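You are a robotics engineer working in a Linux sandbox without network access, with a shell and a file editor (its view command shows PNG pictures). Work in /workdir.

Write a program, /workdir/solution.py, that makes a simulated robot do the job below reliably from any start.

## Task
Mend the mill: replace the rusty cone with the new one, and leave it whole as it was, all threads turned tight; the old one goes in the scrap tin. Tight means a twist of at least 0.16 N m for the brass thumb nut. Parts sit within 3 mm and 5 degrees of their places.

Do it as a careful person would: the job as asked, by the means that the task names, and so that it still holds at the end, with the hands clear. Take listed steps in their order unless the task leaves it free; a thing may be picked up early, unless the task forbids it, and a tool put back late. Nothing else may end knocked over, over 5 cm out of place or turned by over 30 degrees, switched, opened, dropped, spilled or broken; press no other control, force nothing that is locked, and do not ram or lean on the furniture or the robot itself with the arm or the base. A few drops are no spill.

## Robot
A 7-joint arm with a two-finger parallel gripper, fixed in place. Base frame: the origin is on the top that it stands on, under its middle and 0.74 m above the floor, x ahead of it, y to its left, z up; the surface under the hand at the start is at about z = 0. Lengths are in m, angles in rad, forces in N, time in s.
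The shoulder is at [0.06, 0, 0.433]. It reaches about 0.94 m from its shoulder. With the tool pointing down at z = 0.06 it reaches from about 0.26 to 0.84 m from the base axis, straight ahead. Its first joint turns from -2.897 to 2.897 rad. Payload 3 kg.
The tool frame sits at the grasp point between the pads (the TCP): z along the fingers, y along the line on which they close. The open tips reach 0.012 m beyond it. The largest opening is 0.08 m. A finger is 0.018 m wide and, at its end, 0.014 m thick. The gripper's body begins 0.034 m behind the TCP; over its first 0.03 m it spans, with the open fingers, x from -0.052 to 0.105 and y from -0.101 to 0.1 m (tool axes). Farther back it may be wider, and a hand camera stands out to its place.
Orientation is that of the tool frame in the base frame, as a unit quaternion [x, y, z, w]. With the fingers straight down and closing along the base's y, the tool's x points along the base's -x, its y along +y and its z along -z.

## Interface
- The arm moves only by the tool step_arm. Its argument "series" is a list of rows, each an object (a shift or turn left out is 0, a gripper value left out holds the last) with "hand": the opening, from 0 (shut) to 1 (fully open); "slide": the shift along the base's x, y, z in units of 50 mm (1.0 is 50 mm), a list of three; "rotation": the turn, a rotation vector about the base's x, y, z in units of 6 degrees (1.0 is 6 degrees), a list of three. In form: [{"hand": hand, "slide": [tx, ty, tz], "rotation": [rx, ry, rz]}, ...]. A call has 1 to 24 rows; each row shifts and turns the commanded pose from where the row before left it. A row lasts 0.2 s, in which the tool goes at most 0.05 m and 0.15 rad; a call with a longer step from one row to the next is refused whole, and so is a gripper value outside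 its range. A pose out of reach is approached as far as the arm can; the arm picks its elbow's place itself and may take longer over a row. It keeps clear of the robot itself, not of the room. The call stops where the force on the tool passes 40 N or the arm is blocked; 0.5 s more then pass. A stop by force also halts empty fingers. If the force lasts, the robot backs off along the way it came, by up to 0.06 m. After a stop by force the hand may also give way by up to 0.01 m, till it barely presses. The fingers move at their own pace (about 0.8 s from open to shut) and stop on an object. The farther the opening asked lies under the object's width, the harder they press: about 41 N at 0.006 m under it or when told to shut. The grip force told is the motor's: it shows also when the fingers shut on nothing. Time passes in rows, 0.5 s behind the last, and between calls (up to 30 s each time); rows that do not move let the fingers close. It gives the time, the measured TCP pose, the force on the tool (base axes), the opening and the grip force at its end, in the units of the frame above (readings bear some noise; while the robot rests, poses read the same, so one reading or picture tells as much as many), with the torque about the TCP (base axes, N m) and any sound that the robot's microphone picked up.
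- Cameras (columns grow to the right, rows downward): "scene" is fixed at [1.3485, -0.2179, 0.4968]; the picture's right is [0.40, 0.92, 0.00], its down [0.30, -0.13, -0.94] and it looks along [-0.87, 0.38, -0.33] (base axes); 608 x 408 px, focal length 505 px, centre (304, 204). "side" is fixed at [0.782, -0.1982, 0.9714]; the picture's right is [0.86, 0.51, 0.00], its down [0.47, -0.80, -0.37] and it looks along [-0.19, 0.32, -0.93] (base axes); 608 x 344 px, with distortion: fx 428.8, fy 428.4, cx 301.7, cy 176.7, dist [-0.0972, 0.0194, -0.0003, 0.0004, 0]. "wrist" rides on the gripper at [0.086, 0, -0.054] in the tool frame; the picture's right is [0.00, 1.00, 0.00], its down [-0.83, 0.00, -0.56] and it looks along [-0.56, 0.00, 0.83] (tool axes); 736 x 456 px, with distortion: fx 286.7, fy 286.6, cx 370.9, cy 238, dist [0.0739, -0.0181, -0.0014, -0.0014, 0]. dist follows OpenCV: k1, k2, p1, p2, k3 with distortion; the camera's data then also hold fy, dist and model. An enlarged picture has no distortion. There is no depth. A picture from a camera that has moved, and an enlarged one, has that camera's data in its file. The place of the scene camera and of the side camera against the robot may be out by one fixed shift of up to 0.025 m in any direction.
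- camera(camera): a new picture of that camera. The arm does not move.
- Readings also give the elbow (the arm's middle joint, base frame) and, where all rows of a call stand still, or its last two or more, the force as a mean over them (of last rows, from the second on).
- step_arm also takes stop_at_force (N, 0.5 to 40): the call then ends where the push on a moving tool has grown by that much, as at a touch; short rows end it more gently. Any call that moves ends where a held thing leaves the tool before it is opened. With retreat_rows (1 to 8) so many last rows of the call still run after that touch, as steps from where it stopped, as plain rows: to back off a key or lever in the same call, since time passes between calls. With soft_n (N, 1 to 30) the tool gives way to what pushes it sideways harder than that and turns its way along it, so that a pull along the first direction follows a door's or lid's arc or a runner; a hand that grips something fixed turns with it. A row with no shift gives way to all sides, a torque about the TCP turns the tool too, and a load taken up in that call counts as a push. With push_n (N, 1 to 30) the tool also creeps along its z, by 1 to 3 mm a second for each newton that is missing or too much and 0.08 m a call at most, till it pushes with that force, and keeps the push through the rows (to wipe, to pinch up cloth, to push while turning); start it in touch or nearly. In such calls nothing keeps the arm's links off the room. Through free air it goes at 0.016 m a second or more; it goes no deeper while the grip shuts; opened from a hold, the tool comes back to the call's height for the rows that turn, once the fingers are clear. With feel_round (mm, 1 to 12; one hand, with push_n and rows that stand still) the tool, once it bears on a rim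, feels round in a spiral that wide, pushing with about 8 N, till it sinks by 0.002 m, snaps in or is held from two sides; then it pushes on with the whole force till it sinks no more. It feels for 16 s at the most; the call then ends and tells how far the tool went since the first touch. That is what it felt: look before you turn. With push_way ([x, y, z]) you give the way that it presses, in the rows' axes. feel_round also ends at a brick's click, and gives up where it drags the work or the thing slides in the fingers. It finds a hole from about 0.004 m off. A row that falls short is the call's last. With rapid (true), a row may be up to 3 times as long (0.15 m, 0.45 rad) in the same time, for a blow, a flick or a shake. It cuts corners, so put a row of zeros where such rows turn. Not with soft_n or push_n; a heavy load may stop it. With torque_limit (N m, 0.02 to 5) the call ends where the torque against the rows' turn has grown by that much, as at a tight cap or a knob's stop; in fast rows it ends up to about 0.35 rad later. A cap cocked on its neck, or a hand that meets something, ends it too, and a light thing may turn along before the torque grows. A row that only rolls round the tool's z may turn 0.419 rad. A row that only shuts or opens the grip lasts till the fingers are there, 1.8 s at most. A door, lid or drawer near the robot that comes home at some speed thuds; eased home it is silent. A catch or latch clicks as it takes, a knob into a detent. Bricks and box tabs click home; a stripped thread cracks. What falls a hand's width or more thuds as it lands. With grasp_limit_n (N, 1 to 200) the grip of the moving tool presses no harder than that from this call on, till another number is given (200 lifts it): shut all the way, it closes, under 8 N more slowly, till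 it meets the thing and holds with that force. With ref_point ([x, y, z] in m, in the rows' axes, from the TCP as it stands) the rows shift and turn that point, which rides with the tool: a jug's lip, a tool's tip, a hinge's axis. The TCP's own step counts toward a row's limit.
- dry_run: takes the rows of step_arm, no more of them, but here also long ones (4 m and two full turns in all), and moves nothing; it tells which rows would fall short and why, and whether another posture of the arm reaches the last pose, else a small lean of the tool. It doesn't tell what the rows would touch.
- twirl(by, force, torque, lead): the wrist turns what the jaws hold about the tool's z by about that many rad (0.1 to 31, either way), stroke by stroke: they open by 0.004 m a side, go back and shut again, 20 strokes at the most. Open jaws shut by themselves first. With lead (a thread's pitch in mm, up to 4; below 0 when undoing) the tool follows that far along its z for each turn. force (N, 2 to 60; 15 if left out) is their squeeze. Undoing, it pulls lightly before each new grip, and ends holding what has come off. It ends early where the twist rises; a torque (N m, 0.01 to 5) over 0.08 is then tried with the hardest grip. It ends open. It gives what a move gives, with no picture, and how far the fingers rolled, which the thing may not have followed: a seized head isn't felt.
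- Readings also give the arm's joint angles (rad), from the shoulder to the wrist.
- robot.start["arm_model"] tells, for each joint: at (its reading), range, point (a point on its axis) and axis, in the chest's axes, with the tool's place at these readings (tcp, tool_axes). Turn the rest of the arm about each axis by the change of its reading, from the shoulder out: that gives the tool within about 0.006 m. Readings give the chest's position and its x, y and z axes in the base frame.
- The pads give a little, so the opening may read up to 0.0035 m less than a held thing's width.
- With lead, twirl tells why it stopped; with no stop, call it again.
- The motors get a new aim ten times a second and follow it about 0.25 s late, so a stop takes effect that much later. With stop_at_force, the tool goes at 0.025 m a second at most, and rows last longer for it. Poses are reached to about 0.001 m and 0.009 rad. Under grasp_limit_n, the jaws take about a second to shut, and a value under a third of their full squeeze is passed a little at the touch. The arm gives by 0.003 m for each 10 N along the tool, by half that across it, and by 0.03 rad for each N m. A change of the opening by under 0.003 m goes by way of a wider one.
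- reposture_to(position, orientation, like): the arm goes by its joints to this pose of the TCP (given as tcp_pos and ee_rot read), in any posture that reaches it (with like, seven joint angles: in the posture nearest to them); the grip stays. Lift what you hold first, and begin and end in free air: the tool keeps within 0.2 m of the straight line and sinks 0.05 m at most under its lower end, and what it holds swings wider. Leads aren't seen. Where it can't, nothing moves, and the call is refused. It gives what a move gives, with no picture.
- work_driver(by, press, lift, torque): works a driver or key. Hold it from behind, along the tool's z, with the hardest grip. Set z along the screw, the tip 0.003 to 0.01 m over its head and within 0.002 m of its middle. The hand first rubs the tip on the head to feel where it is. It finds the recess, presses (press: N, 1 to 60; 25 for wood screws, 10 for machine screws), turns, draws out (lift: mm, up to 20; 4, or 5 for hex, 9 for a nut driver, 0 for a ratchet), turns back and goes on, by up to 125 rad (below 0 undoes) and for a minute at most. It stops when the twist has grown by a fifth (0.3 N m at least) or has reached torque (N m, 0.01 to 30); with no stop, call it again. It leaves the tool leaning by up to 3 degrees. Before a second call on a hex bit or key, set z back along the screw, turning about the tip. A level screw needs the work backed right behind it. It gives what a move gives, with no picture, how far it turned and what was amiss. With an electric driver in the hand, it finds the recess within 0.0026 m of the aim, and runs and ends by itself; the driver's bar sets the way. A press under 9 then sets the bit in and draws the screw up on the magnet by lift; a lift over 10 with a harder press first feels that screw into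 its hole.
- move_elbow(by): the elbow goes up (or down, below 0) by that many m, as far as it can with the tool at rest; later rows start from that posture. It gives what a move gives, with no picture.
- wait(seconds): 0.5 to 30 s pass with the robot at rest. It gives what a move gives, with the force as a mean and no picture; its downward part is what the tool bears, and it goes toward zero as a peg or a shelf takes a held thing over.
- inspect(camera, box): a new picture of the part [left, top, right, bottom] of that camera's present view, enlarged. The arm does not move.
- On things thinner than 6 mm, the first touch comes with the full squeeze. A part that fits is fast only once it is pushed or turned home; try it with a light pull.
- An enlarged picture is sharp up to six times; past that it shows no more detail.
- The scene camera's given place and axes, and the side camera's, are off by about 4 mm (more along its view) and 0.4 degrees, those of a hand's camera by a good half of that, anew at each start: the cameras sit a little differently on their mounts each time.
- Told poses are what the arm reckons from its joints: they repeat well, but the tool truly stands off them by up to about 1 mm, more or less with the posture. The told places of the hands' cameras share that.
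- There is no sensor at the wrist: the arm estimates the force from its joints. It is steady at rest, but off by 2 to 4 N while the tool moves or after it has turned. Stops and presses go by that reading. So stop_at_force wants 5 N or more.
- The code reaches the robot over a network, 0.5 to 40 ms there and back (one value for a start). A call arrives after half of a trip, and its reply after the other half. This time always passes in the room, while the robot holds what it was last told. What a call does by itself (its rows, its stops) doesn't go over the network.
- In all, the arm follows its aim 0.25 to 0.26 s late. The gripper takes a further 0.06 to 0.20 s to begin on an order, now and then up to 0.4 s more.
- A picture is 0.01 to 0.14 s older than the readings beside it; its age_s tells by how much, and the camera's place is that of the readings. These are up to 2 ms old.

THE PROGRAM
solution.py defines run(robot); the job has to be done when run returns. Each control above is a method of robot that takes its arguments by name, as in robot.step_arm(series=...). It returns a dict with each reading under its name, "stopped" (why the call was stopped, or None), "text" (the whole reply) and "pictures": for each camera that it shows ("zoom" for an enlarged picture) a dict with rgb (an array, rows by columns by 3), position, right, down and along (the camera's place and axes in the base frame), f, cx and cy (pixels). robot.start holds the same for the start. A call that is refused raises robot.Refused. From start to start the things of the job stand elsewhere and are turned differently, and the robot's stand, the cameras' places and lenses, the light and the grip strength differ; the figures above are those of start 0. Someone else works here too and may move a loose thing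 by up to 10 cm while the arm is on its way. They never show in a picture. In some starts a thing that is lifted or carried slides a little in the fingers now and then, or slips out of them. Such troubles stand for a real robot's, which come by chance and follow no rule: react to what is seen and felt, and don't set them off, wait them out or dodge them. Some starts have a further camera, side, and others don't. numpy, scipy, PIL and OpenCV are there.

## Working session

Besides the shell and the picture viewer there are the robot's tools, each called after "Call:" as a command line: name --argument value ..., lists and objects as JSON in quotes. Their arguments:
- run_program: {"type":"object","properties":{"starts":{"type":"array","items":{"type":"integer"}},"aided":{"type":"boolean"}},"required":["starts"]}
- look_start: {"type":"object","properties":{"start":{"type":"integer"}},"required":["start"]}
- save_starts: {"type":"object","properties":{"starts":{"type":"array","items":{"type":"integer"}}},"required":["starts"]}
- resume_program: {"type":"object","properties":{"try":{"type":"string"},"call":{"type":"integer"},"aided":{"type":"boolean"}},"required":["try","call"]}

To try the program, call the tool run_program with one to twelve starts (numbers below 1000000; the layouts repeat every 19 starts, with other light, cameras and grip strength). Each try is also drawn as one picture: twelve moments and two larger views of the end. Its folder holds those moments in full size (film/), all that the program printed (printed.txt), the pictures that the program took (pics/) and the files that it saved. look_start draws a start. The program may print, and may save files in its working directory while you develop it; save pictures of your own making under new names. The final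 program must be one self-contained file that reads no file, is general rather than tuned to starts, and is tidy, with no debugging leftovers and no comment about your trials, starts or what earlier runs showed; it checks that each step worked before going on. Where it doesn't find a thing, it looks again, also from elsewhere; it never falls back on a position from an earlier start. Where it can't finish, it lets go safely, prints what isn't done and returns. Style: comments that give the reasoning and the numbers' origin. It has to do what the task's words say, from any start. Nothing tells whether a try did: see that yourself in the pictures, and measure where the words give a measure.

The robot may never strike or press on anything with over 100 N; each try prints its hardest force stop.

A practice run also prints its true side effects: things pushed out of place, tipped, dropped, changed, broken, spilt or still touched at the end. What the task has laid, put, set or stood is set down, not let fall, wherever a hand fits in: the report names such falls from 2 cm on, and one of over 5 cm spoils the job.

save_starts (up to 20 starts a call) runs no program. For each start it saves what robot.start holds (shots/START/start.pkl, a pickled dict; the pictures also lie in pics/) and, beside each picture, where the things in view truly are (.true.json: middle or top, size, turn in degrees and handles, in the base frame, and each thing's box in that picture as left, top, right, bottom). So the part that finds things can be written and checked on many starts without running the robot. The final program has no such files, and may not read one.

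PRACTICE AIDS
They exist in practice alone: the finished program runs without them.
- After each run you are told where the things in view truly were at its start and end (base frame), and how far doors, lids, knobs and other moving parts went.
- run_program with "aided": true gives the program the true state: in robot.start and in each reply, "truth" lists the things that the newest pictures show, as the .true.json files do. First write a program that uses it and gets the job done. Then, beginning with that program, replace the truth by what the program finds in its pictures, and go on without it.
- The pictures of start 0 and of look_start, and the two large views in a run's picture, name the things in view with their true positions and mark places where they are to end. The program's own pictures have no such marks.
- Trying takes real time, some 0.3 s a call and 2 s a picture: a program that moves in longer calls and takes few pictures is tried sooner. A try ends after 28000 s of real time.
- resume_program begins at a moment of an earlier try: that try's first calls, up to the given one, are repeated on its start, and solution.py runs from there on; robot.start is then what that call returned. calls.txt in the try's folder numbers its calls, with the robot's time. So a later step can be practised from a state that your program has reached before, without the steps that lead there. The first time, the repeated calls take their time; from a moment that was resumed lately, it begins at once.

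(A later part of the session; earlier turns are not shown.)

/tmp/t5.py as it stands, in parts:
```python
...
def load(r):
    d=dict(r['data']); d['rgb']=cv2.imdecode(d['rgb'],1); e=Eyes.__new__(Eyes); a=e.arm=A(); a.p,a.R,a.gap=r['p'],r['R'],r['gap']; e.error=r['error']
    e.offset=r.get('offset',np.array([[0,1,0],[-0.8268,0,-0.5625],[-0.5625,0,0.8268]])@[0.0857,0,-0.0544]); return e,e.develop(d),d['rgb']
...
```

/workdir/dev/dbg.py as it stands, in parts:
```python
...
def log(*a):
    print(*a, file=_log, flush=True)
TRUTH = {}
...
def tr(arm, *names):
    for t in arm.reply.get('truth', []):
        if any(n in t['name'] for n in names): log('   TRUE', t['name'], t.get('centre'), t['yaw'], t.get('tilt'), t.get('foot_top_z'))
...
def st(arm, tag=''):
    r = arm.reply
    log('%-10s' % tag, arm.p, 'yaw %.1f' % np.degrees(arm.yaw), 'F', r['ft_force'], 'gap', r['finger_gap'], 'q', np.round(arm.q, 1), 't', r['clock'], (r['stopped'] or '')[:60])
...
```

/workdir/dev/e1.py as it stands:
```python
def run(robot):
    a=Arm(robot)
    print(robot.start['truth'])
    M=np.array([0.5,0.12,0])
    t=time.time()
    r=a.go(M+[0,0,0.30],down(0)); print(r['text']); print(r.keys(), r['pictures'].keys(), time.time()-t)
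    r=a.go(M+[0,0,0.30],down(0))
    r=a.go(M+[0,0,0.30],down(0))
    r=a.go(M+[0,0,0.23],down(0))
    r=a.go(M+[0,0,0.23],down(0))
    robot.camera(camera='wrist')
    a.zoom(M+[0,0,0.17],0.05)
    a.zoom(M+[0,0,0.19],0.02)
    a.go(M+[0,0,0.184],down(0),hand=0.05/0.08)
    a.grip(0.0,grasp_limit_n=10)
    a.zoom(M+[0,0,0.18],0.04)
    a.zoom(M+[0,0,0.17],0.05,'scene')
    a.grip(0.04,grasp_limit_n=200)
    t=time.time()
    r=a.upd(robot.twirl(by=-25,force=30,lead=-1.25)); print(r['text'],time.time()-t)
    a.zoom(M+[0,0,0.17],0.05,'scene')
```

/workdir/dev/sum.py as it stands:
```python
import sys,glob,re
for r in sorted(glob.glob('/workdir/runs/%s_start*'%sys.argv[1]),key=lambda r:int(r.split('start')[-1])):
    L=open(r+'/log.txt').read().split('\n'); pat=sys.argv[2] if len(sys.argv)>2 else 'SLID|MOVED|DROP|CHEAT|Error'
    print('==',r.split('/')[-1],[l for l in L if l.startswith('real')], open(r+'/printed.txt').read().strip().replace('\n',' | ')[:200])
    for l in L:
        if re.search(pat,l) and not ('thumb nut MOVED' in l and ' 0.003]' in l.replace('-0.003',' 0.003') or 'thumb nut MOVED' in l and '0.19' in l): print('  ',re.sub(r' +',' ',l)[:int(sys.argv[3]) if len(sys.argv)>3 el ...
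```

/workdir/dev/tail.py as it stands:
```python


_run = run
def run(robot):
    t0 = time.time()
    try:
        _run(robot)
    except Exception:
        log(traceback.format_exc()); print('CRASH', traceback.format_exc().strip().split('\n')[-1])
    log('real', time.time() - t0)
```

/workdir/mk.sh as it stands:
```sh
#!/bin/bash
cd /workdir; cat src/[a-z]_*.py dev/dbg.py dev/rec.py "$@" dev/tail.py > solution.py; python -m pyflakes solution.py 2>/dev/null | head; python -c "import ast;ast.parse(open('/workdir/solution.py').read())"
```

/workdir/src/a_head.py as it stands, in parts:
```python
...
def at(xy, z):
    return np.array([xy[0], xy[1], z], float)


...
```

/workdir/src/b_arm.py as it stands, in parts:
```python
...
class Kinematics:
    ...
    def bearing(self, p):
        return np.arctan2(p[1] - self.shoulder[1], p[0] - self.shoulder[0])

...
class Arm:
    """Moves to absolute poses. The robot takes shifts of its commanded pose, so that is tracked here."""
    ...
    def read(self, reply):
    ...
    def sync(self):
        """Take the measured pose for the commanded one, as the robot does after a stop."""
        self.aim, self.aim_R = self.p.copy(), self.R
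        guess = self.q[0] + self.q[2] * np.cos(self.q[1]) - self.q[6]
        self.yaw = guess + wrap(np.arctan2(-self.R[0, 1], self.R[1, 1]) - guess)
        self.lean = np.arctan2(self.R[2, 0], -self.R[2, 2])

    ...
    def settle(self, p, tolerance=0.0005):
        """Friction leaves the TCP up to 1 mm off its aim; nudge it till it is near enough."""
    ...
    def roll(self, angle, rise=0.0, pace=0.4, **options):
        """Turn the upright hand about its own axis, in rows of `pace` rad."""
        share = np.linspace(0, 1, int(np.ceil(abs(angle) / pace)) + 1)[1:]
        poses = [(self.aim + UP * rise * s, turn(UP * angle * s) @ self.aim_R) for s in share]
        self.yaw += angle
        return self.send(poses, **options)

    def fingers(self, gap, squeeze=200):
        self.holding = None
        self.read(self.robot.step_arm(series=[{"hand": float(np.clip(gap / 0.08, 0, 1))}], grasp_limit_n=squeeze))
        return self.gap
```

View /workdir/start0/pics/000_scene.png

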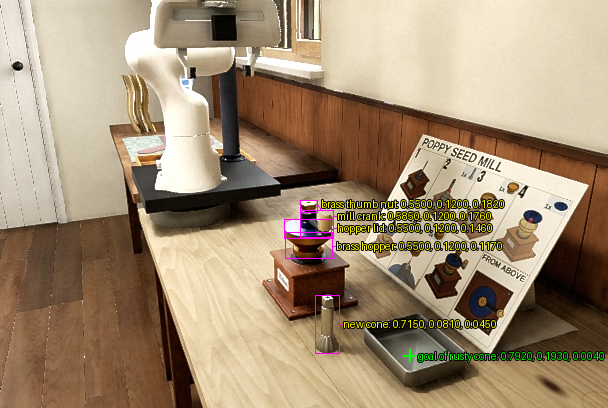

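```bash
cd /workdir && grep -l twirl dev/*.py; cat dev/e5.py | head -40; python - <<'E'
import json,glob
for s in (0,2,20,25):
    f=glob.glob('/workdir/shots/%d/**/*scene*.true.json'%s,recursive=True)
    if f:
        for t in json.load(open(f[0])) if isinstance(json.load(open(f[0])),list) else json.load(open(f[0])).get('things',[]):
            print(s,{k:v for k,v in t.items() if k not in('box',)})
E
ls runs/027_start25; cat runs/027_start25/calls.txt | tail -12
```

```text
dev/e1.py
dev/e12.py
def run(robot):
    a=Arm(robot)
    M=np.array([0.5,0.12,0])
    def place(P,z,yaw,zup=0.25):
        a.go(P+[0,0,zup],down(yaw))
        a.go(P+[0,0,z+0.006])
        r=a.go(P+[0,0,z-0.006],v=0.001,stop_at_force=5)
        a.grip(a.last['finger_gap']+0.012)
        a.go(P+[0,0,0.07]); a.tr('lid')
        a.zoom(P+[0,0,0.01],0.07)
        a.go(P+[0,0,zup])
    a.go(a.p+[0,0,0.18])
    a.go(M+[0,0,0.25],down(0),hand=0.6)
    a.go(M+[0,0,0.21])
    a.zoom(M+[0,0,0.17],0.02); a.zoom(M+[0,0,0.165],0.025,'scene')
    a.go(M+[0,0,0.159]); a.grip(0,grasp_limit_n=200)
    a.go(M+[0,0,0.23],v=0.01); a.tr('lid','hopper')
    a.zoom(M+[0,0,0.21],0.06); a.zoom(M+[0.0,0,0.15],0.07,'scene')
    a.go(M+[0,0,0.25])
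    place(M+[-0.17,-0.06,0],0.024,0)
    a.go(M+[0.0,0,0.25],down(0),hand=1)
    a.go(M+[0.08,0,0.23],down(0),hand=1)
    a.zoom(M+[0,0,0.13],0.06)
    a.go(M+[-0.02,0,0.21],down(0),hand=1)
    a.zoom(M+[0,0,0.13],0.06)
    a.zoom(M+[0.0,0,0.115],0.04,'scene')
0 {'name': 'new cone', 'centre': [0.715, 0.081, 0.045], 'size': [0.035, 0.035, 0.09], 'yaw': -3.0, 'tilt': 0, 'foot_top_z': [0.0, 0.09]}
0 {'name': 'brass hopper', 'centre': [0.55, 0.12, 0.117], 'size': [0.086, 0.088, 0.047], 'yaw': 0.0, 'tilt': 0, 'foot_top_z': [0.093, 0.14]}
0 {'name': 'hopper lid', 'centre': [0.55, 0.12, 0.146], 'size': [0.09, 0.092, 0.023], 'yaw': 0.0, 'tilt': 0, 'foot_top_z': [0.134, 0.157]}
0 {'name': 'mill crank', 'centre': [0.585, 0.12, 0.176], 'size': [0.099, 0.03, 0.038], 'yaw': 0.0, 'tilt': 3, 'foot_top_z': [0.155, 0.197]}
0 {'name': 'brass thumb nut', 'centre': [0.55, 0.12, 0.182], 'size': [0.029, 0.029, 0.016], 'yaw': 0.0, 'tilt': 0, 'foot_top_z': [0.174, 0.19]}
0 {'name': 'scrap', 'top': [0.792, 0.193, 0.004], 'size': [0.124, 0.104], 'yaw': 0.0}
2 {'name': 'new cone', 'centre': [0.648, 0.04, 0.045], 'size': [0.035, 0.035, 0.09], 'yaw': 80.0, 'tilt': 0, 'foot_top_z': [0.0, 0.09]}
2 {'name': 'brass hopper', 'centre': [0.5, 0.12, 0.117], 'size': [0.086, 0.088, 0.047], 'yaw': 0.0, 'tilt': 0, 'foot_top_z': [0.093, 0.14]}
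2 {'name': 'hopper lid', 'centre': [0.5, 0.12, 0.146], 'size': [0.09, 0.092, 0.023], 'yaw': 0.0, 'tilt': 0, 'foot_top_z': [0.134, 0.157]}
2 {'name': 'mill crank', 'centre': [0.535, 0.12, 0.176], 'size': [0.099, 0.03, 0.038], 'yaw': 0.0, 'tilt': 3, 'foot_top_z': [0.155, 0.197]}
2 {'name': 'brass thumb nut', 'centre': [0.5, 0.12, 0.182], 'size': [0.029, 0.029, 0.016], 'yaw': 0.0, 'tilt': 0, 'foot_top_z': [0.174, 0.19]}
2 {'name': 'scrap', 'top': [0.711, 0.179, 0.004], 'size': [0.124, 0.104], 'yaw': 83.0}
2 {'name': 'poppy mill leaflet', 'centre': [0.496, 0.46, 0.133], 'size': [0.42, 0.193, 0.265], 'yaw': -1.0, 'tilt': 0, 'foot_top_z': [0.0, 0.265]}
calls.txt
film
film.png
log.txt
pics
printed.txt
rec.pkl
solution.py
survey.pkl
332 611.2 s step_arm
333 613.9 s step_arm
334 615.7 s step_arm
335 616.4 s step_arm
336 617.1 s step_arm
337 646.4 s twirl
338 647.5 s step_arm
339 651.1 s step_arm
340 652.2 s step_arm
341 655.6 s step_arm
342 656.6 s step_arm
343 658.1 s step_arm
```

```bash
cd /workdir && python dev/sum.py 027 'CHEAT|check.*share 0\.[0-5]' 140; python - <<'E'
import re,glob,numpy as np,collections
D=collections.defaultdict(list)
for f in glob.glob('/workdir/runs/027_*/log.txt'):
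    for l in open(f):
        m=re.match(r'  check (.*) moved \[(.*)\] err \[(.*)\] yaw err (\S+) share (\S+)',l)
        if m: D[m[1]].append(list(map(float,m[3].split()))+[float(m[4]),float(m[5])])
for k,v in D.items():
    v=np.array(v); e=np.hypot(v[:,0],v[:,1]); ok=e<10
    print(k,len(v),'err med %.1f max %.1f'%(np.median(e[ok]),e[ok].max()),'yaw',np.abs(v[ok,2]).max(),'share min %.2f med %.2f'%(v[ok,3].min(),np.median(v[ok,3])),'bad',v[~ok,3])
E
```

```text
== 027_start2 ['real 409.8686738014221'] done
    check tin moved [ 2.3 -0. ] err [1.5 0.8] yaw err -0.2 share 0.50
    check nut moved [0.3 0.3] err [-0.3 -0. ] yaw err 0.0 share 0.42
    CHEAT
== 027_start20 ['real 470.2878952026367'] done
    check tin moved [3.8 2.2] err [1.6 0.5] yaw err 0.3 share 0.50
    check hopper moved [ 1.4 -0.3] err [1.1 0.1] yaw err 0.0 share 0.41
    CHEAT
    check hopper moved [1.3 0.2] err [1.3 0.2] yaw err 0.0 share 0.38
    CHEAT
    check nut moved [-0.1 0.3] err [-0.2 -0.2] yaw err 0.0 share 0.57
== 027_start22 ['real 325.6509041786194'] CRASH TypeError: unsupported operand type(s) for -: 'float' and 'NoneType'
== 027_start23 ['real 368.5301079750061'] the lid slipped out of the fingers | looking for the lid | not done: the lid was not found
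    check tin moved [1.1 4.8] err [-0.3 1.3] yaw err 0.3 share 0.42
    CHEAT
== 027_start24 ['real 219.78513646125793'] not done: the rusty cone did not come to stand
    check tin moved [3. 1.6] err [0.2 4.3] yaw err -0.1 share 0.50
== 027_start25 ['real 541.6539433002472'] done
    check tin moved [-0.1 -9.4] err [ 0.1 -2.6] yaw err 0.2 share 0.46
    check nut moved [-0.2 0.2] err [ 0. -0.4] yaw err 0.0 share 0.57
== 027_start26 ['real 173.19394087791443'] not done: the arm cannot reach [-0.107  0.363  0.045]
== 027_start27 ['real 461.9879238605499'] done
    check tin moved [ 3. -8.5] err [ 0.1 -1.8] yaw err 0.3 share 0.50
    check nut moved [0. 0.3] err [0.1 0.9] yaw err 0.0 share 0.58
== 027_start28 ['real 488.56802201271057'] the new cone slipped out of the fingers | looking for the new cone | not done: the hand met something on its way
    check tin moved [ 3.1 -2.2] err [0. 1.3] yaw err 0.2 share 0.54
    check nut moved [0.2 0.1] err [-0.2 -0.2] yaw err 0.0 share 0.47
== 027_start29 ['real 501.96363615989685'] looking for the hopper | done
    check tin moved [ 5. -2.9] err [ 5.2 -3.2] yaw err -0.2 share 0.33
    CHEAT
    check hopper moved [-6. 2.7] err [ 34. -81.3] yaw err 0.0 share 0.05
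== 027_start30 ['real 162.4328110218048'] not done: there is no room for the lid
== 027_start31 ['real 165.13432145118713'] not done: there is no room for the lid
tin 9 err med 1.7 max 6.1 yaw 0.8 share min 0.33 med 0.50 bad []
new cone 18 err med 0.4 max 1.4 yaw 4.0 share min 0.88 med 1.00 bad []
hopper 16 err med 0.7 max 1.3 yaw 0.0 share min 0.38 med 0.93 bad [0.05]
lid 14 err med 0.7 max 1.0 yaw 0.0 share min 0.97 med 1.00 bad []
crank 12 err med 0.5 max 1.7 yaw 3.8 share min 0.64 med 0.79 bad []
nut 12 err med 0.5 max 0.9 yaw 0.0 share min 0.42 med 0.69 bad []
```

```bash
cd /workdir && cat dev/e12.py; cat dev/e1.py | tail -12; grep -n " 510.8 s" runs/027_start25/calls.txt; grep -n " 491.6 s" runs/027_start20/calls.txt; cat dev/e16.py
```

```text
def run(robot):
    a=Arm(robot); t0=time.time()
    M=np.array([0.5,0.12,0]); st(a,'start'); b=a.kin.bearing(M); tr(a,'nut','crank')
    a.move(at(M,0.1908)); a.settle(at(M,0.1908)); st(a,'z')
    for k in range(3):
        r=a.read(robot.twirl(by=20,force=15,torque=0.25,lead=1.25)); a.sync(); print(r['text']); print({k:v for k,v in r.items() if k not in('text','truth','pictures')}); st(a,'twirl'); tr(a,'nut','crank')
        if r['stopped']: break
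    print('real',time.time()-t0)
    r=a.go(M+[0,0,0.23],down(0))
    robot.camera(camera='wrist')
    a.zoom(M+[0,0,0.17],0.05)
    a.zoom(M+[0,0,0.19],0.02)
    a.go(M+[0,0,0.184],down(0),hand=0.05/0.08)
    a.grip(0.0,grasp_limit_n=10)
    a.zoom(M+[0,0,0.18],0.04)
    a.zoom(M+[0,0,0.17],0.05,'scene')
    a.grip(0.04,grasp_limit_n=200)
    t=time.time()
    r=a.upd(robot.twirl(by=-25,force=30,lead=-1.25)); print(r['text'],time.time()-t)
    a.zoom(M+[0,0,0.17],0.05,'scene')
279:279 510.8 s step_arm
271:271 491.6 s step_arm
def run(robot):
    a=Arm(robot); note(robot.camera(camera='wrist')); M=np.array([0.55,0.12,0]); P={p.name:p for p in make_parts()}
    part=P[WHAT]; a.holding=part; a.yaw=round(a.yaw/np.pi)*np.pi; a.lean=0; top=SPINDLE_TOP+0.004+part.grip[2]; seat=part.seat+part.grip[2]
    for off in OFFS:
        a.move(at(M+np.r_[off[:2],0]*1e-3,top),deg(off[2]),0,speed=0.03); a.settle(at(M+np.r_[off[:2],0]*1e-3,top),part.grip[2]); st(a,'start %s'%(off,)); tr(a,part.name)
        for k in range(4):
            if not a.touch(seat+0.004,force=7,speed=0.008): a.touch(seat-0.005)
            st(a,'touch'); log('   above',a.p[2]-seat)
            if a.p[2]<seat+0.002: break
            a.feel_round(10); st(a,'feel'); log('   above',a.p[2]-seat); tr(a,part.name)
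            if a.p[2]<seat+0.002: break
        tr(a,part.name)
        a.line(at(a.aim,top),speed=0.03); st(a,'up'); tr(a,part.name,'new cone')
```

```bash
cd /workdir && cat > dev/e18.py <<'E'
def _run0(robot):
    a=Arm(robot); t0=time.time()
    M=a.p*[1,1,0]; st(a,'start'); tr(a,'nut','crank')
    for k in range(6):
        r=a.read(robot.twirl(by=30,force=15,torque=0.3,lead=1.25)); a.sync(); log(r['text']); st(a,'twirl'); tr(a,'nut','crank')
        if r['stopped']: break
    print('real',time.time()-t0)
E
./mk.sh dev/e18.py; cat dev/rec.py | grep -n _run0
```

```text
57:_run0 = run
59:    note(robot.start); _run0(_R(robot))
```

Call:
resume_program --try "027_start25" --call 279 --aided true

```text
start 25: the program ran to its end; ended at 660 s after 3 calls; force stops 1, the hardest at 40 N; side effects: pm nut is still touched; picture: runs/029_start25/film.png
truly, at the start (base frame, m): new cone middle [-0.01, -0.521, 0.045], turned -85.0 degrees; brass hopper middle [0.12, -0.35, 0.117], turned -90.0 degrees; hopper lid middle [0.12, -0.35, 0.146], turned -90.0 degrees; mill crank middle [0.12, -0.385, 0.176], turned -90.0 degrees; brass thumb nut middle [0.12, -0.35, 0.182], turned -90.0 degrees; scrap top [0.168, -0.705, 0.004], turned -59.0 degrees; poppy mill leaflet middle [0.466, -0.438, 0.133], turned -92.0 degrees
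truly, at the end (base frame, m): new cone middle [0.12, -0.35, 0.128], turned 87.0 degrees; brass hopper middle [0.12, -0.349, 0.117], turned -86.0 degrees; hopper lid middle [0.12, -0.35, 0.146], turned -90.0 degrees; mill crank middle [0.118, -0.385, 0.176], turned -93.0 degrees; brass thumb nut middle [0.12, -0.35, 0.182], turned 152.0 degrees; rusty cone middle [0.168, -0.708, 0.049], turned -5.0 degrees; scrap top [0.168, -0.705, 0.004], turned -59.0 degrees; poppy mill leaflet middle [0.466, -0.438, 0.133], turned -92.0 degrees; scrap tin middle [0.168, -0.705, 0.015], turned -59.0 degrees
real 85.81474041938782
```

```bash
cd /workdir && cut -c1-700 runs/029_start25/log.txt; cat runs/029_start25/calls.txt | tail -4
```

```text
start      [ 0.1201 -0.35    0.1958] yaw 85.8 F [0.3, 0.7, 0.5] gap 0.0285 q [-1.4 -0.  -0.   2.9 -0.   0.3 -2.9] t 510.8 stopped in row 6: the force on the tool changed by as much a
   TRUE mill crank [0.118, -0.385, 0.176] -93.0 3 [0.155, 0.197]
   TRUE brass thumb nut [0.12, -0.35, 0.19] 146.0 0 [0.182, 0.198]
   # brass thumb nut MOVED [ 0.12  -0.35   0.186] by [ 0.     0.    -0.004] yaw 65 tilt 0 t 577.5 tcp [ 0.1202 -0.3504  0.1915] gap 0.045
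clock: 577.5
tcp_pos: [0.1202, -0.3504, 0.1915]
ee_rot: [0.999, 0.043, 0.0, -0.003]
ft_force: [5.3, 8.8, -2.3]
mean force: [5.38, 8.81, -2.91]
wrist_torque: [-2.07, -0.14, -0.91]
finger_gap: 0.045
gripper_force: 0.0
joint angles: [-0.777, 0.019, -0.613, 2.857, 0.044, 0.276, 1.625]
elbow: [0.079, -0.0859, 0.748]
chest position: [0.0001, -0.0001, 0.433]
chest axes: [[1.0, 0.0, 0.0], [0.0, 1.0, 0.0], [0.0, 0.0, 1.0]]
fingers rolled: 20.246
strokes: 7
twirl      [ 0.1202 -0.3504  0.1915] yaw -175.1 F [5.3, 8.8, -2.3] gap 0.045 q [-0.8  0.  -0.6  2.9  0.   0.3  1.6] t 577.5 
   TRUE mill crank [0.118, -0.385, 0.176] -93.0 3 [0.155, 0.197]
   TRUE brass thumb nut [0.12, -0.35, 0.186] 65.0 0 [0.178, 0.194]
   # brass thumb nut MOVED [ 0.12  -0.35   0.182] by [ 0.     0.    -0.004] yaw -116 tilt 0 t 642.2 tcp [ 0.12   -0.3503  0.1878] gap 0.045
clock: 642.2
tcp_pos: [0.12, -0.3503, 0.1878]
ee_rot: [1.0, 0.03, 0.0, -0.001]
ft_force: [8.0, 9.1, -1.6]
mean force: [7.67, 8.76, -1.3]
wrist_torque: [-2.12, -0.02, -0.9]
finger_gap: 0.045
gripper_force: 0.1
joint angles: [-0.607, 0.044, -0.761, 2.857, 0.124, 0.257, 1.593]
elbow: [0.088, -0.0891, 0.7462]
chest position: [0.0001, -0.0001, 0.433]
chest axes: [[1.0, 0.0, 0.0], [0.0, 1.0, 0.0], [0.0, 0.0, 1.0]]
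fingers rolled: 15.708
strokes: 6
twirl      [ 0.12   -0.3503  0.1878] yaw -176.6 F [8.0, 9.1, -1.6] gap 0.045 q [-0.6  0.  -0.8  2.9  0.1  0.3  1.6] t 642.2 
   TRUE mill crank [0.118, -0.385, 0.176] -93.0 3 [0.155, 0.197]
   TRUE brass thumb nut [0.12, -0.35, 0.182] -116.0 0 [0.174, 0.19]
clock: 659.8
tcp_pos: [0.1177, -0.3498, 0.1885]
ee_rot: [0.997, -0.082, -0.001, 0.0]
ft_force: [4.3, 9.6, -0.5]
wrist_torque: [-2.32, -0.13, -0.81]
finger_gap: 0.0295
gripper_force: 15.7
joint angles: [-0.155, 0.08, -1.178, 2.855, 0.281, 0.265, 1.7]
elbow: [0.104, -0.0839, 0.7459]
chest position: [0.0001, -0.0001, 0.433]
chest axes: [[1.0, 0.0, 0.0], [0.0, 1.0, 0.0], [0.0, 0.0, 1.0]]
stops so far: 1, the hardest at 40 N
stopped: the force on the tool passed its limit at 40 N (the readings are from after the stop); the commanded pose is now the measured one
fingers rolled: 2.723
strokes: 2
twirl      [ 0.1177 -0.3498  0.1885] yaw -189.4 F [4.3, 9.6, -0.5] gap 0.0295 q [-0.2  0.1 -1.2  2.9  0.3  0.3  1.7] t 659.8 the force on the tool passed its limit at 40 N (the readings
   TRUE mill crank [0.118, -0.385, 0.176] -93.0 3 [0.155, 0.197]
   TRUE brass thumb nut [0.12, -0.35, 0.182] 152.0 0 [0.174, 0.19]
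real 85.8212742805481
279 510.8 s step_arm
280 577.5 s twirl
281 642.2 s twirl
282 659.8 s twirl
```

```bash
cd /workdir && for s in 2 20 25 27 29; do echo == $s; grep -A3 -E "^twirl" runs/027_start$s/log.txt | cut -c1-220; grep -E "^(in|nut on) " runs/027_start$s/log.txt | wc -l;  grep -A2 -E "^nut on" runs/027_start$s/log.txt | grep nut | cut -c1-150; done; grep -A3 -E "^twirl" runs/022_start19/log.txt | cut -c1-220; grep -l "rose to" runs/*/printed.txt | head -3
```

```text
== 2
twirl      [0.5002 0.1202 0.1875] yaw -111.0 F [-4.0, -1.8, 0.1] gap 0.0456 q [ 1.   0.3 -0.7  2.5  0.5  0.4  1.9] t 491.3 
   TRUE mill crank [0.535, 0.118, 0.176] -4.0 3 [0.154, 0.197]
   TRUE brass thumb nut [0.5, 0.12, 0.188] 166.0 0 [0.18, 0.196]
None 3.002
3
nut on     [0.4999 0.1199 0.1957] yaw 181.3 F [0.2, 0.1, 0.6] gap 0.0286 q [ 0.5  0.2 -0.2  2.5  0.1  0.4 -3. ] t 458.8 stopped in row 6: the force on
   TRUE brass thumb nut [0.5, 0.12, 0.19] 2.0 0 [0.182, 0.198]
   # brass thumb nut free [0.5  0.12 0.19] yaw 2 tilt 0 t 459.6
== 20
twirl      [0.4999 0.119  0.188 ] yaw -110.8 F [-3.9, -5.4, 8.5] gap 0.0456 q [ 0.6  0.2 -0.3  2.5  0.2  0.4  2.1] t 570.1 
   TRUE mill crank [0.535, 0.12, 0.176] 0.0 3 [0.154, 0.197]
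   TRUE brass thumb nut [0.5, 0.12, 0.183] 52.0 0 [0.175, 0.191]
None 3.002
8
nut on     [0.4998 0.1195 0.1962] yaw 181.7 F [0.0, 0.0, 0.4] gap 0.0286 q [-0.2  0.2  0.5  2.5 -0.3  0.4 -2.7] t 491.6 stopped in row 6: the force on
   TRUE brass thumb nut [0.5, 0.12, 0.19] 3.0 0 [0.182, 0.198]
   # brass thumb nut free [0.5  0.12 0.19] yaw 3 tilt 0 t 492.3
== 25
twirl      [ 0.1206 -0.3503  0.1887] yaw -84.7 F [5.3, 3.6, -0.4] gap 0.0447 q [-0.7  0.  -0.7  2.9  0.1  0.3  0. ] t 646.4 
   TRUE mill crank [0.118, -0.385, 0.176] -93.0 3 [0.154, 0.197]
   TRUE brass thumb nut [0.12, -0.35, 0.182] 146.0 0 [0.174, 0.19]
None 3.002
11
nut on     [ 0.1202 -0.3499  0.1957] yaw 85.8 F [0.3, 0.7, 0.5] gap 0.0285 q [-1.4 -0.  -0.   2.9 -0.   0.3 -2.9] t 510.8 stopped in row 6: the force 
   TRUE brass thumb nut [0.12, -0.35, 0.19] 146.0 0 [0.182, 0.198]
   # brass thumb nut free [ 0.12 -0.35  0.19] yaw 146 tilt 0 t 511.6
== 27
twirl      [ 0.4029 -0.2343  0.1896] yaw -159.3 F [11.7, -0.2, 4.9] gap 0.0447 q [-0.   0.2 -0.5  2.7  0.2  0.3  2. ] t 585.8 
   TRUE mill crank [0.428, -0.258, 0.176] -45.0 3 [0.154, 0.197]
   TRUE brass thumb nut [0.403, -0.233, 0.182] -168.0 0 [0.174, 0.19]
None 3.002
11
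nut on     [ 0.4031 -0.233   0.1961] yaw 131.5 F [0.0, -0.1, -0.3] gap 0.0285 q [-1.   0.1  0.4  2.7 -0.1  0.3 -2.8] t 476.4 stopped in row 6: the for
   TRUE brass thumb nut [0.403, -0.233, 0.19] -167.0 0 [0.182, 0.198]
   # brass thumb nut free [ 0.403 -0.233  0.19 ] yaw -167 tilt 0 t 477.1
== 29
twirl      [ 0.3312 -0.2333  0.1886] yaw -47.3 F [-6.1, -1.4, -9.3] gap 0.0455 q [-0.4  0.  -0.3  2.8  0.   0.3  0.1] t 630.4 
   TRUE mill crank [0.357, -0.258, 0.176] -45.0 3 [0.154, 0.197]
   TRUE brass thumb nut [0.332, -0.233, 0.182] -175.0 0 [0.174, 0.19]
None 3.002
11
nut on     [ 0.3322 -0.2332  0.1956] yaw 125.3 F [-2.0, 0.3, 0.8] gap 0.0285 q [-0.8  0.   0.1  2.9 -0.   0.3 -2.9] t 515.6 stopped in row 6: the forc
   TRUE brass thumb nut [0.332, -0.233, 0.19] -174.0 0 [0.182, 0.198]
   # brass thumb nut free [ 0.332 -0.233  0.19 ] yaw -174 tilt 0 t 516.4
twirl      [0.5506 0.1201 0.1887] yaw -111.9 F [6.9, 7.9, 0.5] gap 0.0444 q [ 0.9  0.4 -0.6  2.4  0.5  0.5  1.9] t 754.9 
   TRUE mill crank [0.585, 0.12, 0.176] 1.0 3 [0.154, 0.197]
   TRUE brass thumb nut [0.55, 0.12, 0.182] 0.0 0 [0.174, 0.19]
clock: 754.9
runs/014_start1/printed.txt
runs/015_start1/printed.txt
```

```bash
cd /workdir && grep -E "rose to|twirl|TRUE brass" runs/014_start1/printed.txt runs/014_start1/log.txt | cut -c1-200 | tail; grep -E "^in " runs/027_start27/log.txt | cut -c1-150; tail -32 runs/027_start27/calls.txt | head -24
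```

```text
runs/014_start1/printed.txt:   TRUE brass thumb nut [0.5, 0.12, 0.185] -5.0 0 [0.177, 0.193]
runs/014_start1/printed.txt:stopped: the twist at the wrist rose to the torque asked for
runs/014_start1/printed.txt:{'stopped': 'the twist at the wrist rose to the torque asked for', 'clock': 464.1, 'tcp_pos': [0.5002, 0.1199, 0.1876], 'ee_rot': [0.334, 0.943, 0.001, -0.002], 'ft_force':
runs/014_start1/printed.txt:twirl      [0.5002 0.1199 0.1876] yaw -39.0 F [1.5, 2.9, -0.5] T [-0.54, -0.37, -0.11] gap 0.0444 q [ 0.6  0.2 -0.3  2.5  0.2  0.4  0.8] t 464.1 the twist at the wrist rose
runs/014_start1/printed.txt:   TRUE brass thumb nut [0.5, 0.12, 0.182] 2.0 0 [0.174, 0.19]
in         [ 0.403  -0.2336  0.195 ] yaw -109.2 F [6.7, 3.2, 10.2] gap 0.0288 q [-0.4  0.1 -0.2  2.7  0.1  0.3  1.3] t 484.0 
in         [ 0.4033 -0.233   0.1928] yaw -109.2 F [9.6, 3.7, 8.0] gap 0.0288 q [-0.4  0.1 -0.2  2.7  0.1  0.3  1.3] t 494.2 
in         [ 0.4034 -0.2333  0.1921] yaw -109.2 F [11.0, -0.5, 6.0] gap 0.0288 q [-0.4  0.1 -0.2  2.7  0.1  0.3  1.2] t 503.8 
in         [ 0.4033 -0.233   0.1916] yaw -109.2 F [10.5, 1.6, 6.2] gap 0.0288 q [-0.4  0.1 -0.2  2.7  0.1  0.3  1.2] t 513.1 
in         [ 0.4031 -0.2333  0.1906] yaw -109.2 F [9.7, 1.2, 5.9] gap 0.0288 q [-0.4  0.1 -0.2  2.7  0.1  0.3  1.2] t 522.3 
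in         [ 0.4032 -0.2333  0.1897] yaw -109.2 F [10.0, -1.2, 5.4] gap 0.0288 q [-0.4  0.1 -0.2  2.7  0.1  0.3  1.2] t 531.4 
in         [ 0.4033 -0.2327  0.1889] yaw -109.2 F [10.3, 2.4, 3.3] gap 0.0288 q [-0.4  0.1 -0.2  2.7  0.1  0.3  1.2] t 540.7 
in         [ 0.4034 -0.2333  0.1877] yaw -109.2 F [11.8, 0.3, 3.3] gap 0.0288 q [-0.4  0.2 -0.2  2.7  0.1  0.3  1.2] t 549.3 
in         [ 0.4031 -0.2329  0.187 ] yaw -109.2 F [10.1, 0.5, 4.4] gap 0.0288 q [-0.4  0.2 -0.2  2.7  0.1  0.3  1.2] t 558.6 
in         [ 0.4029 -0.2338  0.1862] yaw -109.2 F [9.1, 1.5, 5.5] gap 0.0288 q [-0.4  0.2 -0.2  2.7  0.1  0.3  1.2] t 567.9 
305 527.9 s step_arm
306 531.4 s step_arm
307 532.5 s step_arm
308 535.2 s step_arm
309 535.9 s step_arm
310 537.2 s step_arm
311 540.7 s step_arm
312 541.6 s step_arm
313 544.5 s step_arm
314 545.8 s step_arm
315 549.3 s step_arm
316 550.4 s step_arm
317 553.1 s step_arm
318 553.8 s step_arm
319 555.1 s step_arm
320 558.6 s step_arm
321 559.5 s step_arm
322 562.2 s step_arm
323 562.9 s step_arm
324 564.0 s step_arm
325 567.9 s step_arm
326 568.8 s step_arm
327 571.5 s step_arm
328 573.4 s step_armgrep: runs/014_start1/log.txt: No such file or directory
```

```bash
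cd /workdir && cat > dev/e18.py <<'E'
def _run0(robot):
    a=Arm(robot); t0=time.time()
    M=np.array([0.403,-0.2331,0]); b=a.kin.bearing(M)
    def T(tag):
        r=a.reply; t=TRUTH['brass thumb nut']
        log(tag,'yaw %.1f'%np.degrees(np.arctan2(-a.R[0,1],a.R[1,1])),'nut',t['yaw'],t['centre'][2],'Tz',r['wrist_torque'],'F',r['ft_force'],'q7 %.2f'%a.q[6],r['gripper_force'],(r['stopped'] or '')[:50])
    for squeeze,n in ((0,6),(15,22),(25,4),(200,4),(0,4)):
        a.fingers(0.038); a.roll(b+2.9-a.yaw); a.settle(at(M,0.188)); a.roll(-0.2,pace=0.1)
        if squeeze: a.fingers(0,squeeze)
        T('grip %d'%squeeze)
        for k in range(n):
            a.roll(-0.2,pace=0.05); T('  ')
E
./mk.sh dev/e18.py
```

```text
(no output)
```

Call:
resume_program --try "027_start27" --call 316 --aided true

```text
start 27: the program ran to its end; ended at 628 s after 60 calls; force stops 0; side effects: none; picture: runs/030_start27/film.png
truly, at the start (base frame, m): new cone middle [0.606, -0.322, 0.045], turned 109.0 degrees; brass hopper middle [0.403, -0.233, 0.117], turned -45.0 degrees; hopper lid middle [0.403, -0.233, 0.146], turned -45.0 degrees; mill crank middle [0.428, -0.258, 0.176], turned -45.0 degrees; brass thumb nut middle [0.403, -0.233, 0.182], turned -45.0 degrees; scrap top [0.616, -0.498, 0.004], turned -23.0 degrees
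truly, at the end (base frame, m): new cone middle [0.403, -0.233, 0.128], turned -45.0 degrees; brass hopper middle [0.402, -0.233, 0.117], turned -40.0 degrees; hopper lid middle [0.403, -0.233, 0.146], turned -45.0 degrees; mill crank middle [0.428, -0.258, 0.176], turned -45.0 degrees; brass thumb nut middle [0.403, -0.233, 0.182], turned -168.0 degrees; rusty cone middle [0.616, -0.499, 0.049], turned 73.0 degrees; scrap top [0.616, -0.498, 0.004], turned -23.0 degrees; poppy mill leaflet middle [0.594, -0.103, 0.133], turned -43.0 degrees; scrap tin middle [0.616, -0.498, 0.015], turned -23.0 degrees
```

```bash
cd /workdir && cut -c1-170 runs/030_start27/log.txt
```

```text
grip 0 yaw 120.4 nut 71.0 0.183 Tz [-0.05, 0.15, -0.04] F [1.4, -0.5, -1.8] q7 -2.59 0.0 
   yaw 109.0 nut 71.0 0.183 Tz [-0.28, 0.07, -0.07] F [1.4, 1.7, -0.9] q7 -2.40 0.1 
   yaw 97.5 nut 71.0 0.183 Tz [-0.09, 0.12, -0.11] F [2.1, 0.2, -0.6] q7 -2.21 0.1 
   yaw 86.4 nut 71.0 0.183 Tz [-0.25, 0.14, -0.11] F [2.1, 1.7, 0.8] q7 -2.03 0.1 
   yaw 74.7 nut 71.0 0.183 Tz [0.02, 0.15, -0.11] F [2.6, -0.5, -0.4] q7 -1.83 0.2 
   yaw 63.3 nut 71.0 0.183 Tz [-0.05, 0.09, -0.01] F [3.5, 0.4, 0.0] q7 -1.64 0.2 
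   yaw 52.0 nut 71.0 0.183 Tz [-0.2, 0.2, -0.16] F [3.4, 1.7, -0.2] q7 -1.45 0.1 
grip 15 yaw 120.5 nut 71.0 0.183 Tz [-0.19, 0.01, -0.01] F [0.7, 0.7, 0.5] q7 -2.58 14.6 
   yaw 109.2 nut 59.0 0.183 Tz [0.0, 0.01, -0.07] F [0.5, -0.2, -1.3] q7 -2.39 14.8 
   yaw 97.9 nut 48.0 0.183 Tz [-0.14, -0.04, -0.1] F [0.5, 0.4, -1.5] q7 -2.20 14.7 
   yaw 86.6 nut 37.0 0.183 Tz [-0.15, 0.09, -0.11] F [1.8, 0.4, -1.3] q7 -2.01 14.5 
   yaw 74.7 nut 25.0 0.183 Tz [-0.02, 0.14, -0.12] F [3.2, -0.1, -0.3] q7 -1.81 14.2 
   yaw 63.4 nut 13.0 0.183 Tz [0.01, 0.17, -0.17] F [2.9, 0.4, 0.8] q7 -1.63 14.4 
   yaw 52.1 nut 2.0 0.183 Tz [0.13, 0.08, -0.09] F [3.0, -0.5, 0.9] q7 -1.44 14.8 
   yaw 40.7 nut -9.0 0.183 Tz [0.02, 0.07, -0.21] F [3.8, 0.8, 1.7] q7 -1.25 13.9 
   yaw 29.3 nut -21.0 0.183 Tz [-0.15, 0.23, -0.18] F [5.5, 1.5, 0.2] q7 -1.06 14.5 
   yaw 17.7 nut -32.0 0.183 Tz [-0.06, 0.21, -0.21] F [5.2, 1.2, 0.8] q7 -0.86 14.1 
   yaw 6.2 nut -44.0 0.182 Tz [0.17, 0.06, -0.25] F [4.8, 0.5, 0.9] q7 -0.67 14.6 
   yaw -5.2 nut -55.0 0.182 Tz [0.1, 0.14, -0.28] F [5.6, 0.7, 0.0] q7 -0.48 14.5 
   yaw -16.4 nut -66.0 0.182 Tz [0.01, 0.21, -0.23] F [7.7, 0.8, -1.3] q7 -0.30 14.5 
   yaw -28.1 nut -78.0 0.182 Tz [0.05, 0.33, -0.4] F [8.8, 0.6, -2.2] q7 -0.11 14.2 
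   yaw -39.3 nut -89.0 0.182 Tz [0.29, 0.4, -0.43] F [9.4, -0.2, -1.2] q7 0.07 14.2 
   yaw -51.0 nut -101.0 0.182 Tz [0.33, 0.26, -0.4] F [9.5, 0.0, -2.3] q7 0.27 14.8 
   yaw -62.5 nut -112.0 0.182 Tz [0.27, 0.36, -0.45] F [10.2, 0.5, -1.9] q7 0.46 14.5 
   yaw -73.9 nut -124.0 0.182 Tz [0.15, 0.29, -0.49] F [10.1, 1.0, -3.2] q7 0.65 14.3 
   yaw -85.4 nut -135.0 0.182 Tz [0.35, 0.26, -0.42] F [10.9, -0.2, -2.1] q7 0.84 14.3 
   yaw -96.5 nut -146.0 0.182 Tz [0.42, 0.24, -0.45] F [10.5, -0.8, -1.0] q7 1.02 14.1 
   yaw -108.0 nut -150.0 0.182 Tz [0.46, 0.55, -0.49] F [11.9, -0.1, 1.8] q7 1.22 14.5 
   yaw -119.5 nut -150.0 0.182 Tz [0.36, 0.49, -0.5] F [10.6, 1.4, 6.5] q7 1.41 15.0 
   yaw -130.6 nut -160.0 0.182 Tz [0.56, 0.36, -0.24] F [9.7, -0.2, 6.2] q7 1.60 15.6 
grip 25 yaw 121.0 nut -160.0 0.182 Tz [-0.32, -0.06, -0.1] F [0.2, 1.2, -0.6] q7 -2.59 22.2 
   yaw 110.0 nut -160.0 0.182 Tz [-0.02, 0.15, 0.18] F [1.9, -0.1, -0.8] q7 -2.40 23.3 
   yaw 98.8 nut -168.0 0.182 Tz [-0.23, -0.03, 0.23] F [1.0, 0.5, 0.1] q7 -2.21 23.9 
   yaw 87.1 nut -168.0 0.182 Tz [0.02, 0.19, 0.09] F [2.0, -0.1, -0.1] q7 -2.02 23.0 
   yaw 75.1 nut -168.0 0.182 Tz [0.0, 0.19, -0.11] F [2.8, -1.0, -0.4] q7 -1.82 21.0 
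grip 200 yaw 121.0 nut -168.0 0.182 Tz [-0.03, 0.1, -0.02] F [0.2, -1.2, -0.5] q7 -2.59 39.1 
   yaw 109.8 nut -168.0 0.182 Tz [-0.1, -0.02, 0.03] F [0.5, -0.3, -1.5] q7 -2.40 39.1 
   yaw 99.4 nut -168.0 0.182 Tz [0.08, 0.08, 0.4] F [0.0, -0.8, -0.3] q7 -2.23 38.8 
   yaw 87.3 nut -168.0 0.182 Tz [-0.07, 0.18, 0.17] F [1.5, 0.2, -0.2] q7 -2.03 39.3 
   yaw 75.5 nut -168.0 0.182 Tz [0.0, 0.01, -0.16] F [1.1, 0.7, -1.0] q7 -1.84 39.0 
grip 0 yaw 121.2 nut -168.0 0.182 Tz [-0.16, 0.14, -0.06] F [2.1, 0.9, -1.9] q7 -2.58 0.2 
   yaw 109.7 nut -168.0 0.182 Tz [-0.07, 0.05, 0.03] F [0.3, 0.1, -1.8] q7 -2.39 0.0 
   yaw 98.6 nut -168.0 0.182 Tz [-0.06, 0.02, -0.22] F [1.3, 0.4, -2.0] q7 -2.20 0.1 
   yaw 86.8 nut -168.0 0.182 Tz [-0.2, 0.18, -0.05] F [2.4, 0.6, 1.1] q7 -2.01 0.0 
   yaw 75.2 nut -168.0 0.182 Tz [0.0, 0.13, -0.18] F [2.1, -0.6, -0.8] q7 -1.82 0.2 
real 45.39730668067932
```

```bash
cd /workdir && for s in 2 20 25 27 29 28; do echo == $s; grep -E "# brass hopper|slide hopper|best yaw hopper|check hopper" runs/027_start$s/log.txt | sed 's/  */ /g' | cut -c1-130; done
```

```text
== 2
 best yaw hopper [ 0.049 -0. ]
 slide hopper [-2.3 -0.5] [-1.4] share 0.73
 # brass hopper HELD [-0.0148 0.0419 0.0183] yaw 2 tilt 1 t 221.6
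 slide hopper [-2. -0.6] [-0.6] share 0.77
 # brass hopper free [0.238 0.259 0.024] yaw 2 tilt 0 t 233.0
 best yaw hopper [ 0.04 -0.002]
 check hopper moved [-1.8 -0.3] err [0.3 0.4] yaw err 0.0 share 0.97
 check hopper moved [0.2 0.3] err [0.5 0.7] yaw err 0.0 share 0.98
 slide hopper [-2.1 0.5] [-1.6] share 0.80
 best yaw hopper [ 0.049 -0. ]
 # brass hopper HELD [-0.0159 0.042 0.0186] yaw 8 tilt 0 t 336.4
 slide hopper [-1.6 0.9] [-0.7] share 0.73
 # brass hopper free [0.499 0.119 0.117] yaw 8 tilt 0 t 357.5
== 20
 best yaw hopper [0.049 0. ]
 slide hopper [-2.1 -1.1] [-2.2] share 0.68
 # brass hopper HELD [-0.0159 0.0426 0.0175] yaw 2 tilt 2 t 221.5
 slide hopper [-2.4 0.7] [-0.8] share 0.61
 # brass hopper free [ 0.841 -0.061 0.024] yaw 153 tilt 0 t 237.9
 best yaw hopper [0.033 2.354]
 check hopper moved [ 1.4 -0.3] err [1.1 0.1] yaw err 0.0 share 0.41
 check hopper moved [1.3 0.2] err [1.3 0.2] yaw err 0.0 share 0.38
 # brass hopper MOVED [ 0.844 -0.062 0.024] by [ 0.003 -0.001 0. ] yaw 155 tilt 0 t 347.5 tcp [ 0.8719 -0.0307 0.0481] gap 0.0037
 slide hopper [-4.6 2.8] [-2.9] share 0.65
 best yaw hopper [ 0.049 -0.262]
 # brass hopper HELD [-0.0157 0.0417 0.0194] yaw 21 tilt 0 t 351.2
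 slide hopper [-3.8 1.1] [-1.1] share 0.84
 # brass hopper SLID [-0.014 0.043 0.0184] by [ 0.0017 0.0013 -0.001 ] yaw 20 tilt 3 t 377.0 tcp [0.4905 0.0764 0.1404] gap 0.0034
 # brass hopper free [0.499 0.119 0.117] yaw 4 tilt 0 t 377.9
== 25
 best yaw hopper [ 0.049 -1.571]
 slide hopper [-2.3 0.2] [-2.6] share 0.78
 # brass hopper HELD [-0.0156 0.0421 0.0176] yaw 3 tilt 1 t 240.9
 slide hopper [-2.2 0.2] [-2.3] share 0.80
 # brass hopper free [ 0.279 -0.449 0.024] yaw -87 tilt 0 t 251.8
 best yaw hopper [ 0.047 -1.569]
 check hopper moved [-0.3 1. ] err [0.7 0. ] yaw err 0.0 share 0.95
 check hopper moved [-0.1 -0.1] err [ 0.6 -0. ] yaw err 0.0 share 0.82
 slide hopper [-2. 1.3] [-1.1] share 0.82
 best yaw hopper [ 0.049 -1.571]
 # brass hopper HELD [-0.016 0.0416 0.0186] yaw 5 tilt 0 t 380.0
 slide hopper [-1.9 1.4] [-1.1] share 0.84
 # brass hopper free [ 0.12 -0.349 0.117] yaw -86 tilt 0 t 403.8
== 27
 best yaw hopper [ 0.049 -0.785]
 slide hopper [-2.1 -0.1] [-1.7] share 0.72
 # brass hopper HELD [-0.0161 0.0421 0.0183] yaw 3 tilt 1 t 229.4
 slide hopper [ 0.3 -0.2] [2.7] share 0.60
 # brass hopper free [ 0.321 -0.394 0.024] yaw 33 tilt 0 t 242.1
 best yaw hopper [0.037 0.523]
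 check hopper moved [-2.1 0.2] err [-0.1 0.5] yaw err 0.0 share 0.81
 check hopper moved [ 0.2 -0.2] err [0.2 0.3] yaw err 0.0 share 0.85
 slide hopper [0.6 0.7] [2.6] share 0.58
 best yaw hopper [ 0.049 -0.785]
 # brass hopper HELD [-0.0161 0.0423 0.0188] yaw 4 tilt 1 t 341.4
 slide hopper [-1.8 1. ] [-1.3] share 0.82
 # brass hopper free [ 0.402 -0.233 0.117] yaw -40 tilt 0 t 364.3
== 29
 best yaw hopper [ 0.049 -0.785]
 slide hopper [-1.9 -0.5] [-2.6] share 0.72
 # brass hopper HELD [-0.0153 0.0422 0.0173] yaw 3 tilt 1 t 244.7
 slide hopper [-1.6 -0.4] [-1.9] share 0.72
 # brass hopper free [ 0.191 -0.333 0.024] yaw 3 tilt 0 t 256.7
 best yaw hopper [ 0.034 -0.005]
 check hopper moved [-0.6 0.6] err [-0. 0.] yaw err 0.0 share 1.00
 # brass hopper MOVED [ 0.151 -0.249 0.024] by [-0.04 0.084 0. ] yaw 3 tilt 0 t 340.9 tcp [ 0.1914 -0.3748 0.077 ] gap 0.0161
 check hopper moved [-6. 2.7] err [ 34. -81.3] yaw err 0.0 share 0.05
 best yaw hopper [ 0.01 -0.262]
 check hopper moved [-0. -0.2] err [ 0.9 -0.2] yaw err 0.0 share 0.95
 check hopper moved [-0. -0.2] err [ 0.9 -0.4] yaw err 0.0 share 0.97
 # brass hopper MOVED [ 0.149 -0.25 0.024] by [-0.002 -0.001 0. ] yaw 7 tilt 0 t 369.8 tcp [ 0.1409 -0.2906 0.0472] gap 0.0039
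 slide hopper [-3.1 0.9] [-1.5] share 0.74
 best yaw hopper [ 0.049 -1.047]
 # brass hopper HELD [-0.0151 0.041 0.0193] yaw 22 tilt 1 t 373.4
 slide hopper [-3.2 1.7] [-1.3] share 0.80
 # brass hopper free [ 0.331 -0.233 0.117] yaw -39 tilt 0 t 397.6
== 28
 best yaw hopper [0.049 0. ]
 slide hopper [-2.3 -0.3] [-2.3] share 0.69
 # brass hopper HELD [-0.016 0.042 0.0183] yaw 3 tilt 1 t 231.6
 slide hopper [-2.3 -0.1] [-2.2] share 0.73
 # brass hopper free [0.288 0.059 0.024] yaw 3 tilt 0 t 243.6
 best yaw hopper [0.038 0.003]
 check hopper moved [-2.6 -0.5] err [-0.3 -0. ] yaw err 0.0 share 0.95
 check hopper moved [ 0.2 -0.2] err [-0.1 -0.2] yaw err 0.0 share 0.90
 # brass hopper MOVED [0.286 0.058 0.024] by [-0.002 -0.001 0. ] yaw 5 tilt 0 t 450.9 tcp [0.288 0.0165 0.0476] gap 0.0038
 slide hopper [-2.1 0.8] [-1.6] share 0.78
 best yaw hopper [0.049 0. ]
 # brass hopper HELD [-0.016 0.0418 0.0182] yaw 5 tilt 0 t 454.6
 slide hopper [-2. 0.9] [-1.4] share 0.78
 # brass hopper free [0.549 0.119 0.117] yaw 5 tilt 0 t 475.2
```

```bash
cd /workdir && cat /tmp/t2.py; cat dev/off.py | head -40; grep -E "parking_place" runs/027_start3[01]/log.txt runs/027_start26/log.txt | cut -c1-150
```

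```text
import sys; sys.path.insert(0,'/workdir/dev')
from off import *
import time
G=src('a_head','b_arm','c_picture','d_fit','e_parts','f_eyes','g_table','h_job'); globals().update(G)
def job_of(run):
    d=pickle.load(open(run+'/survey.pkl','rb')); j=Job.__new__(Job); j.kin=Kinematics(start(num(run))); j.parts=make_parts()
    j.nut,j.crank,j.lid,j.hopper,j.rusty,j.new,j.tin=j.parts; j.mill=d['mill']; j.mill_yaw=d['yaw']; j.table=Table.__new__(Table); j.table.__dict__.update(d['table'])
    for p,(f,y) in zip(j.parts,d['parts']): p.foot,p.yaw=f,y
    return j
if __name__=='__main__':
    j=job_of(sys.argv[1]); tb=j.table
    print([(p.name,p.foot) for p in j.parts], j.kin.shoulder)
    sheet([tb.bare*255.,tb.room*3000+100,tb.air*3000+100],3,scale=1.5)
    j.hold=Hold(j.nut,0); j.nut.foot=None
    print(j.parking_place())
import sys, json, glob, re, pickle, os
def src(*names):
    g = {}
    exec(compile(''.join(open('/workdir/src/%s.py' % n).read() for n in names), 'src', 'exec'), g); return g
import numpy as np, cv2
np.set_printoptions(precision=4, suppress=True, linewidth=190)
def data(path):
    c = json.load(open(path.replace('.png', '.json'))); c['rgb'] = cv2.imread(path)[:, :, ::-1].copy(); return c
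def truths(s):
    th = {}
    for f in glob.glob(f'/workdir/shots/{s%19}/pics/*.true.json'):
        for t in json.load(open(f))['things']: th[t['name']] = t
    return th
def start(s): return pickle.load(open(f'/workdir/shots/{s%19}/start.pkl', 'rb'))
def tagged(run):
    """pictures of a survey run by tag"""
    files = sorted(f for f in glob.glob(run + '/pics/*.png') if 'scene' not in f and 'side' not in f and '/000_' not in f)
    tags = [l.split()[1] for l in open(run + '/log.txt') if l.startswith('PIC')]
    out = {}
    for f, t in zip(files, tags): out.setdefault(t, []).append(f)
    return out
RUNS = sorted(glob.glob('/workdir/runs/01[78]_start*'), key=lambda r: int(r.split('start')[-1]))
def num(r): return int(r.split('start')[-1])
def sheet(tiles, cols, out='/workdir/m.png', scale=1):
    tiles = [np.clip(t, 0, 255).astype(np.uint8) if t.ndim == 3 else np.dstack([np.clip(t, 0, 255).astype(np.uint8)] * 3) for t in tiles]
    h = max(t.shape[0] for t in tiles); w = max(t.shape[1] for t in tiles)
    tiles = [np.pad(t, ((0, h - t.shape[0] + 2), (0, w - t.shape[1] + 2), (0, 0))) for t in tiles]
    while len(tiles) % cols: tiles.append(0 * tiles[0])
    im = np.vstack([np.hstack(tiles[i:i + cols]) for i in range(0, len(tiles), cols)])[:, :, ::-1]
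    if scale != 1: im = cv2.resize(im, None, fx=scale, fy=scale, interpolation=cv2.INTER_AREA if scale < 1 else cv2.INTER_LINEAR)
    cv2.imwrite(out, im)
runs/027_start30/log.txt:parking_place -> (array([0.7494, 0.1601, 0.    ]), np.float64(1.5707963267948966)) t 121.0 real 113
runs/027_start30/log.txt:parking_place -> (array([0.8094, 0.0801, 0.    ]), np.float64(1.0471975511965976)) t 151.1 real 140
runs/027_start31/log.txt:parking_place -> (array([0.4454, 0.0819, 0.    ]), np.float64(1.5707963267948966)) t 123.2 real 112
runs/027_start31/log.txt:parking_place -> (array([0.6054, 0.5219, 0.    ]), np.float64(1.5707963267948966)) t 157.0 real 141
runs/027_start26/log.txt:parking_place -> (array([0.4332, 0.4228, 0.    ]), np.float64(3.141592653589793)) t 126.1 real 106
runs/027_start26/log.txt:parking_place -> (array([0.4932, 0.4828, 0.    ]), np.float64(1.5707963267948968)) t 158.5 real 134
runs/027_start26/log.txt:parking_place -> (array([-0.1068,  0.3628,  0.    ]), np.float64(3.6651914291880923)) t 186.4 real 155
```

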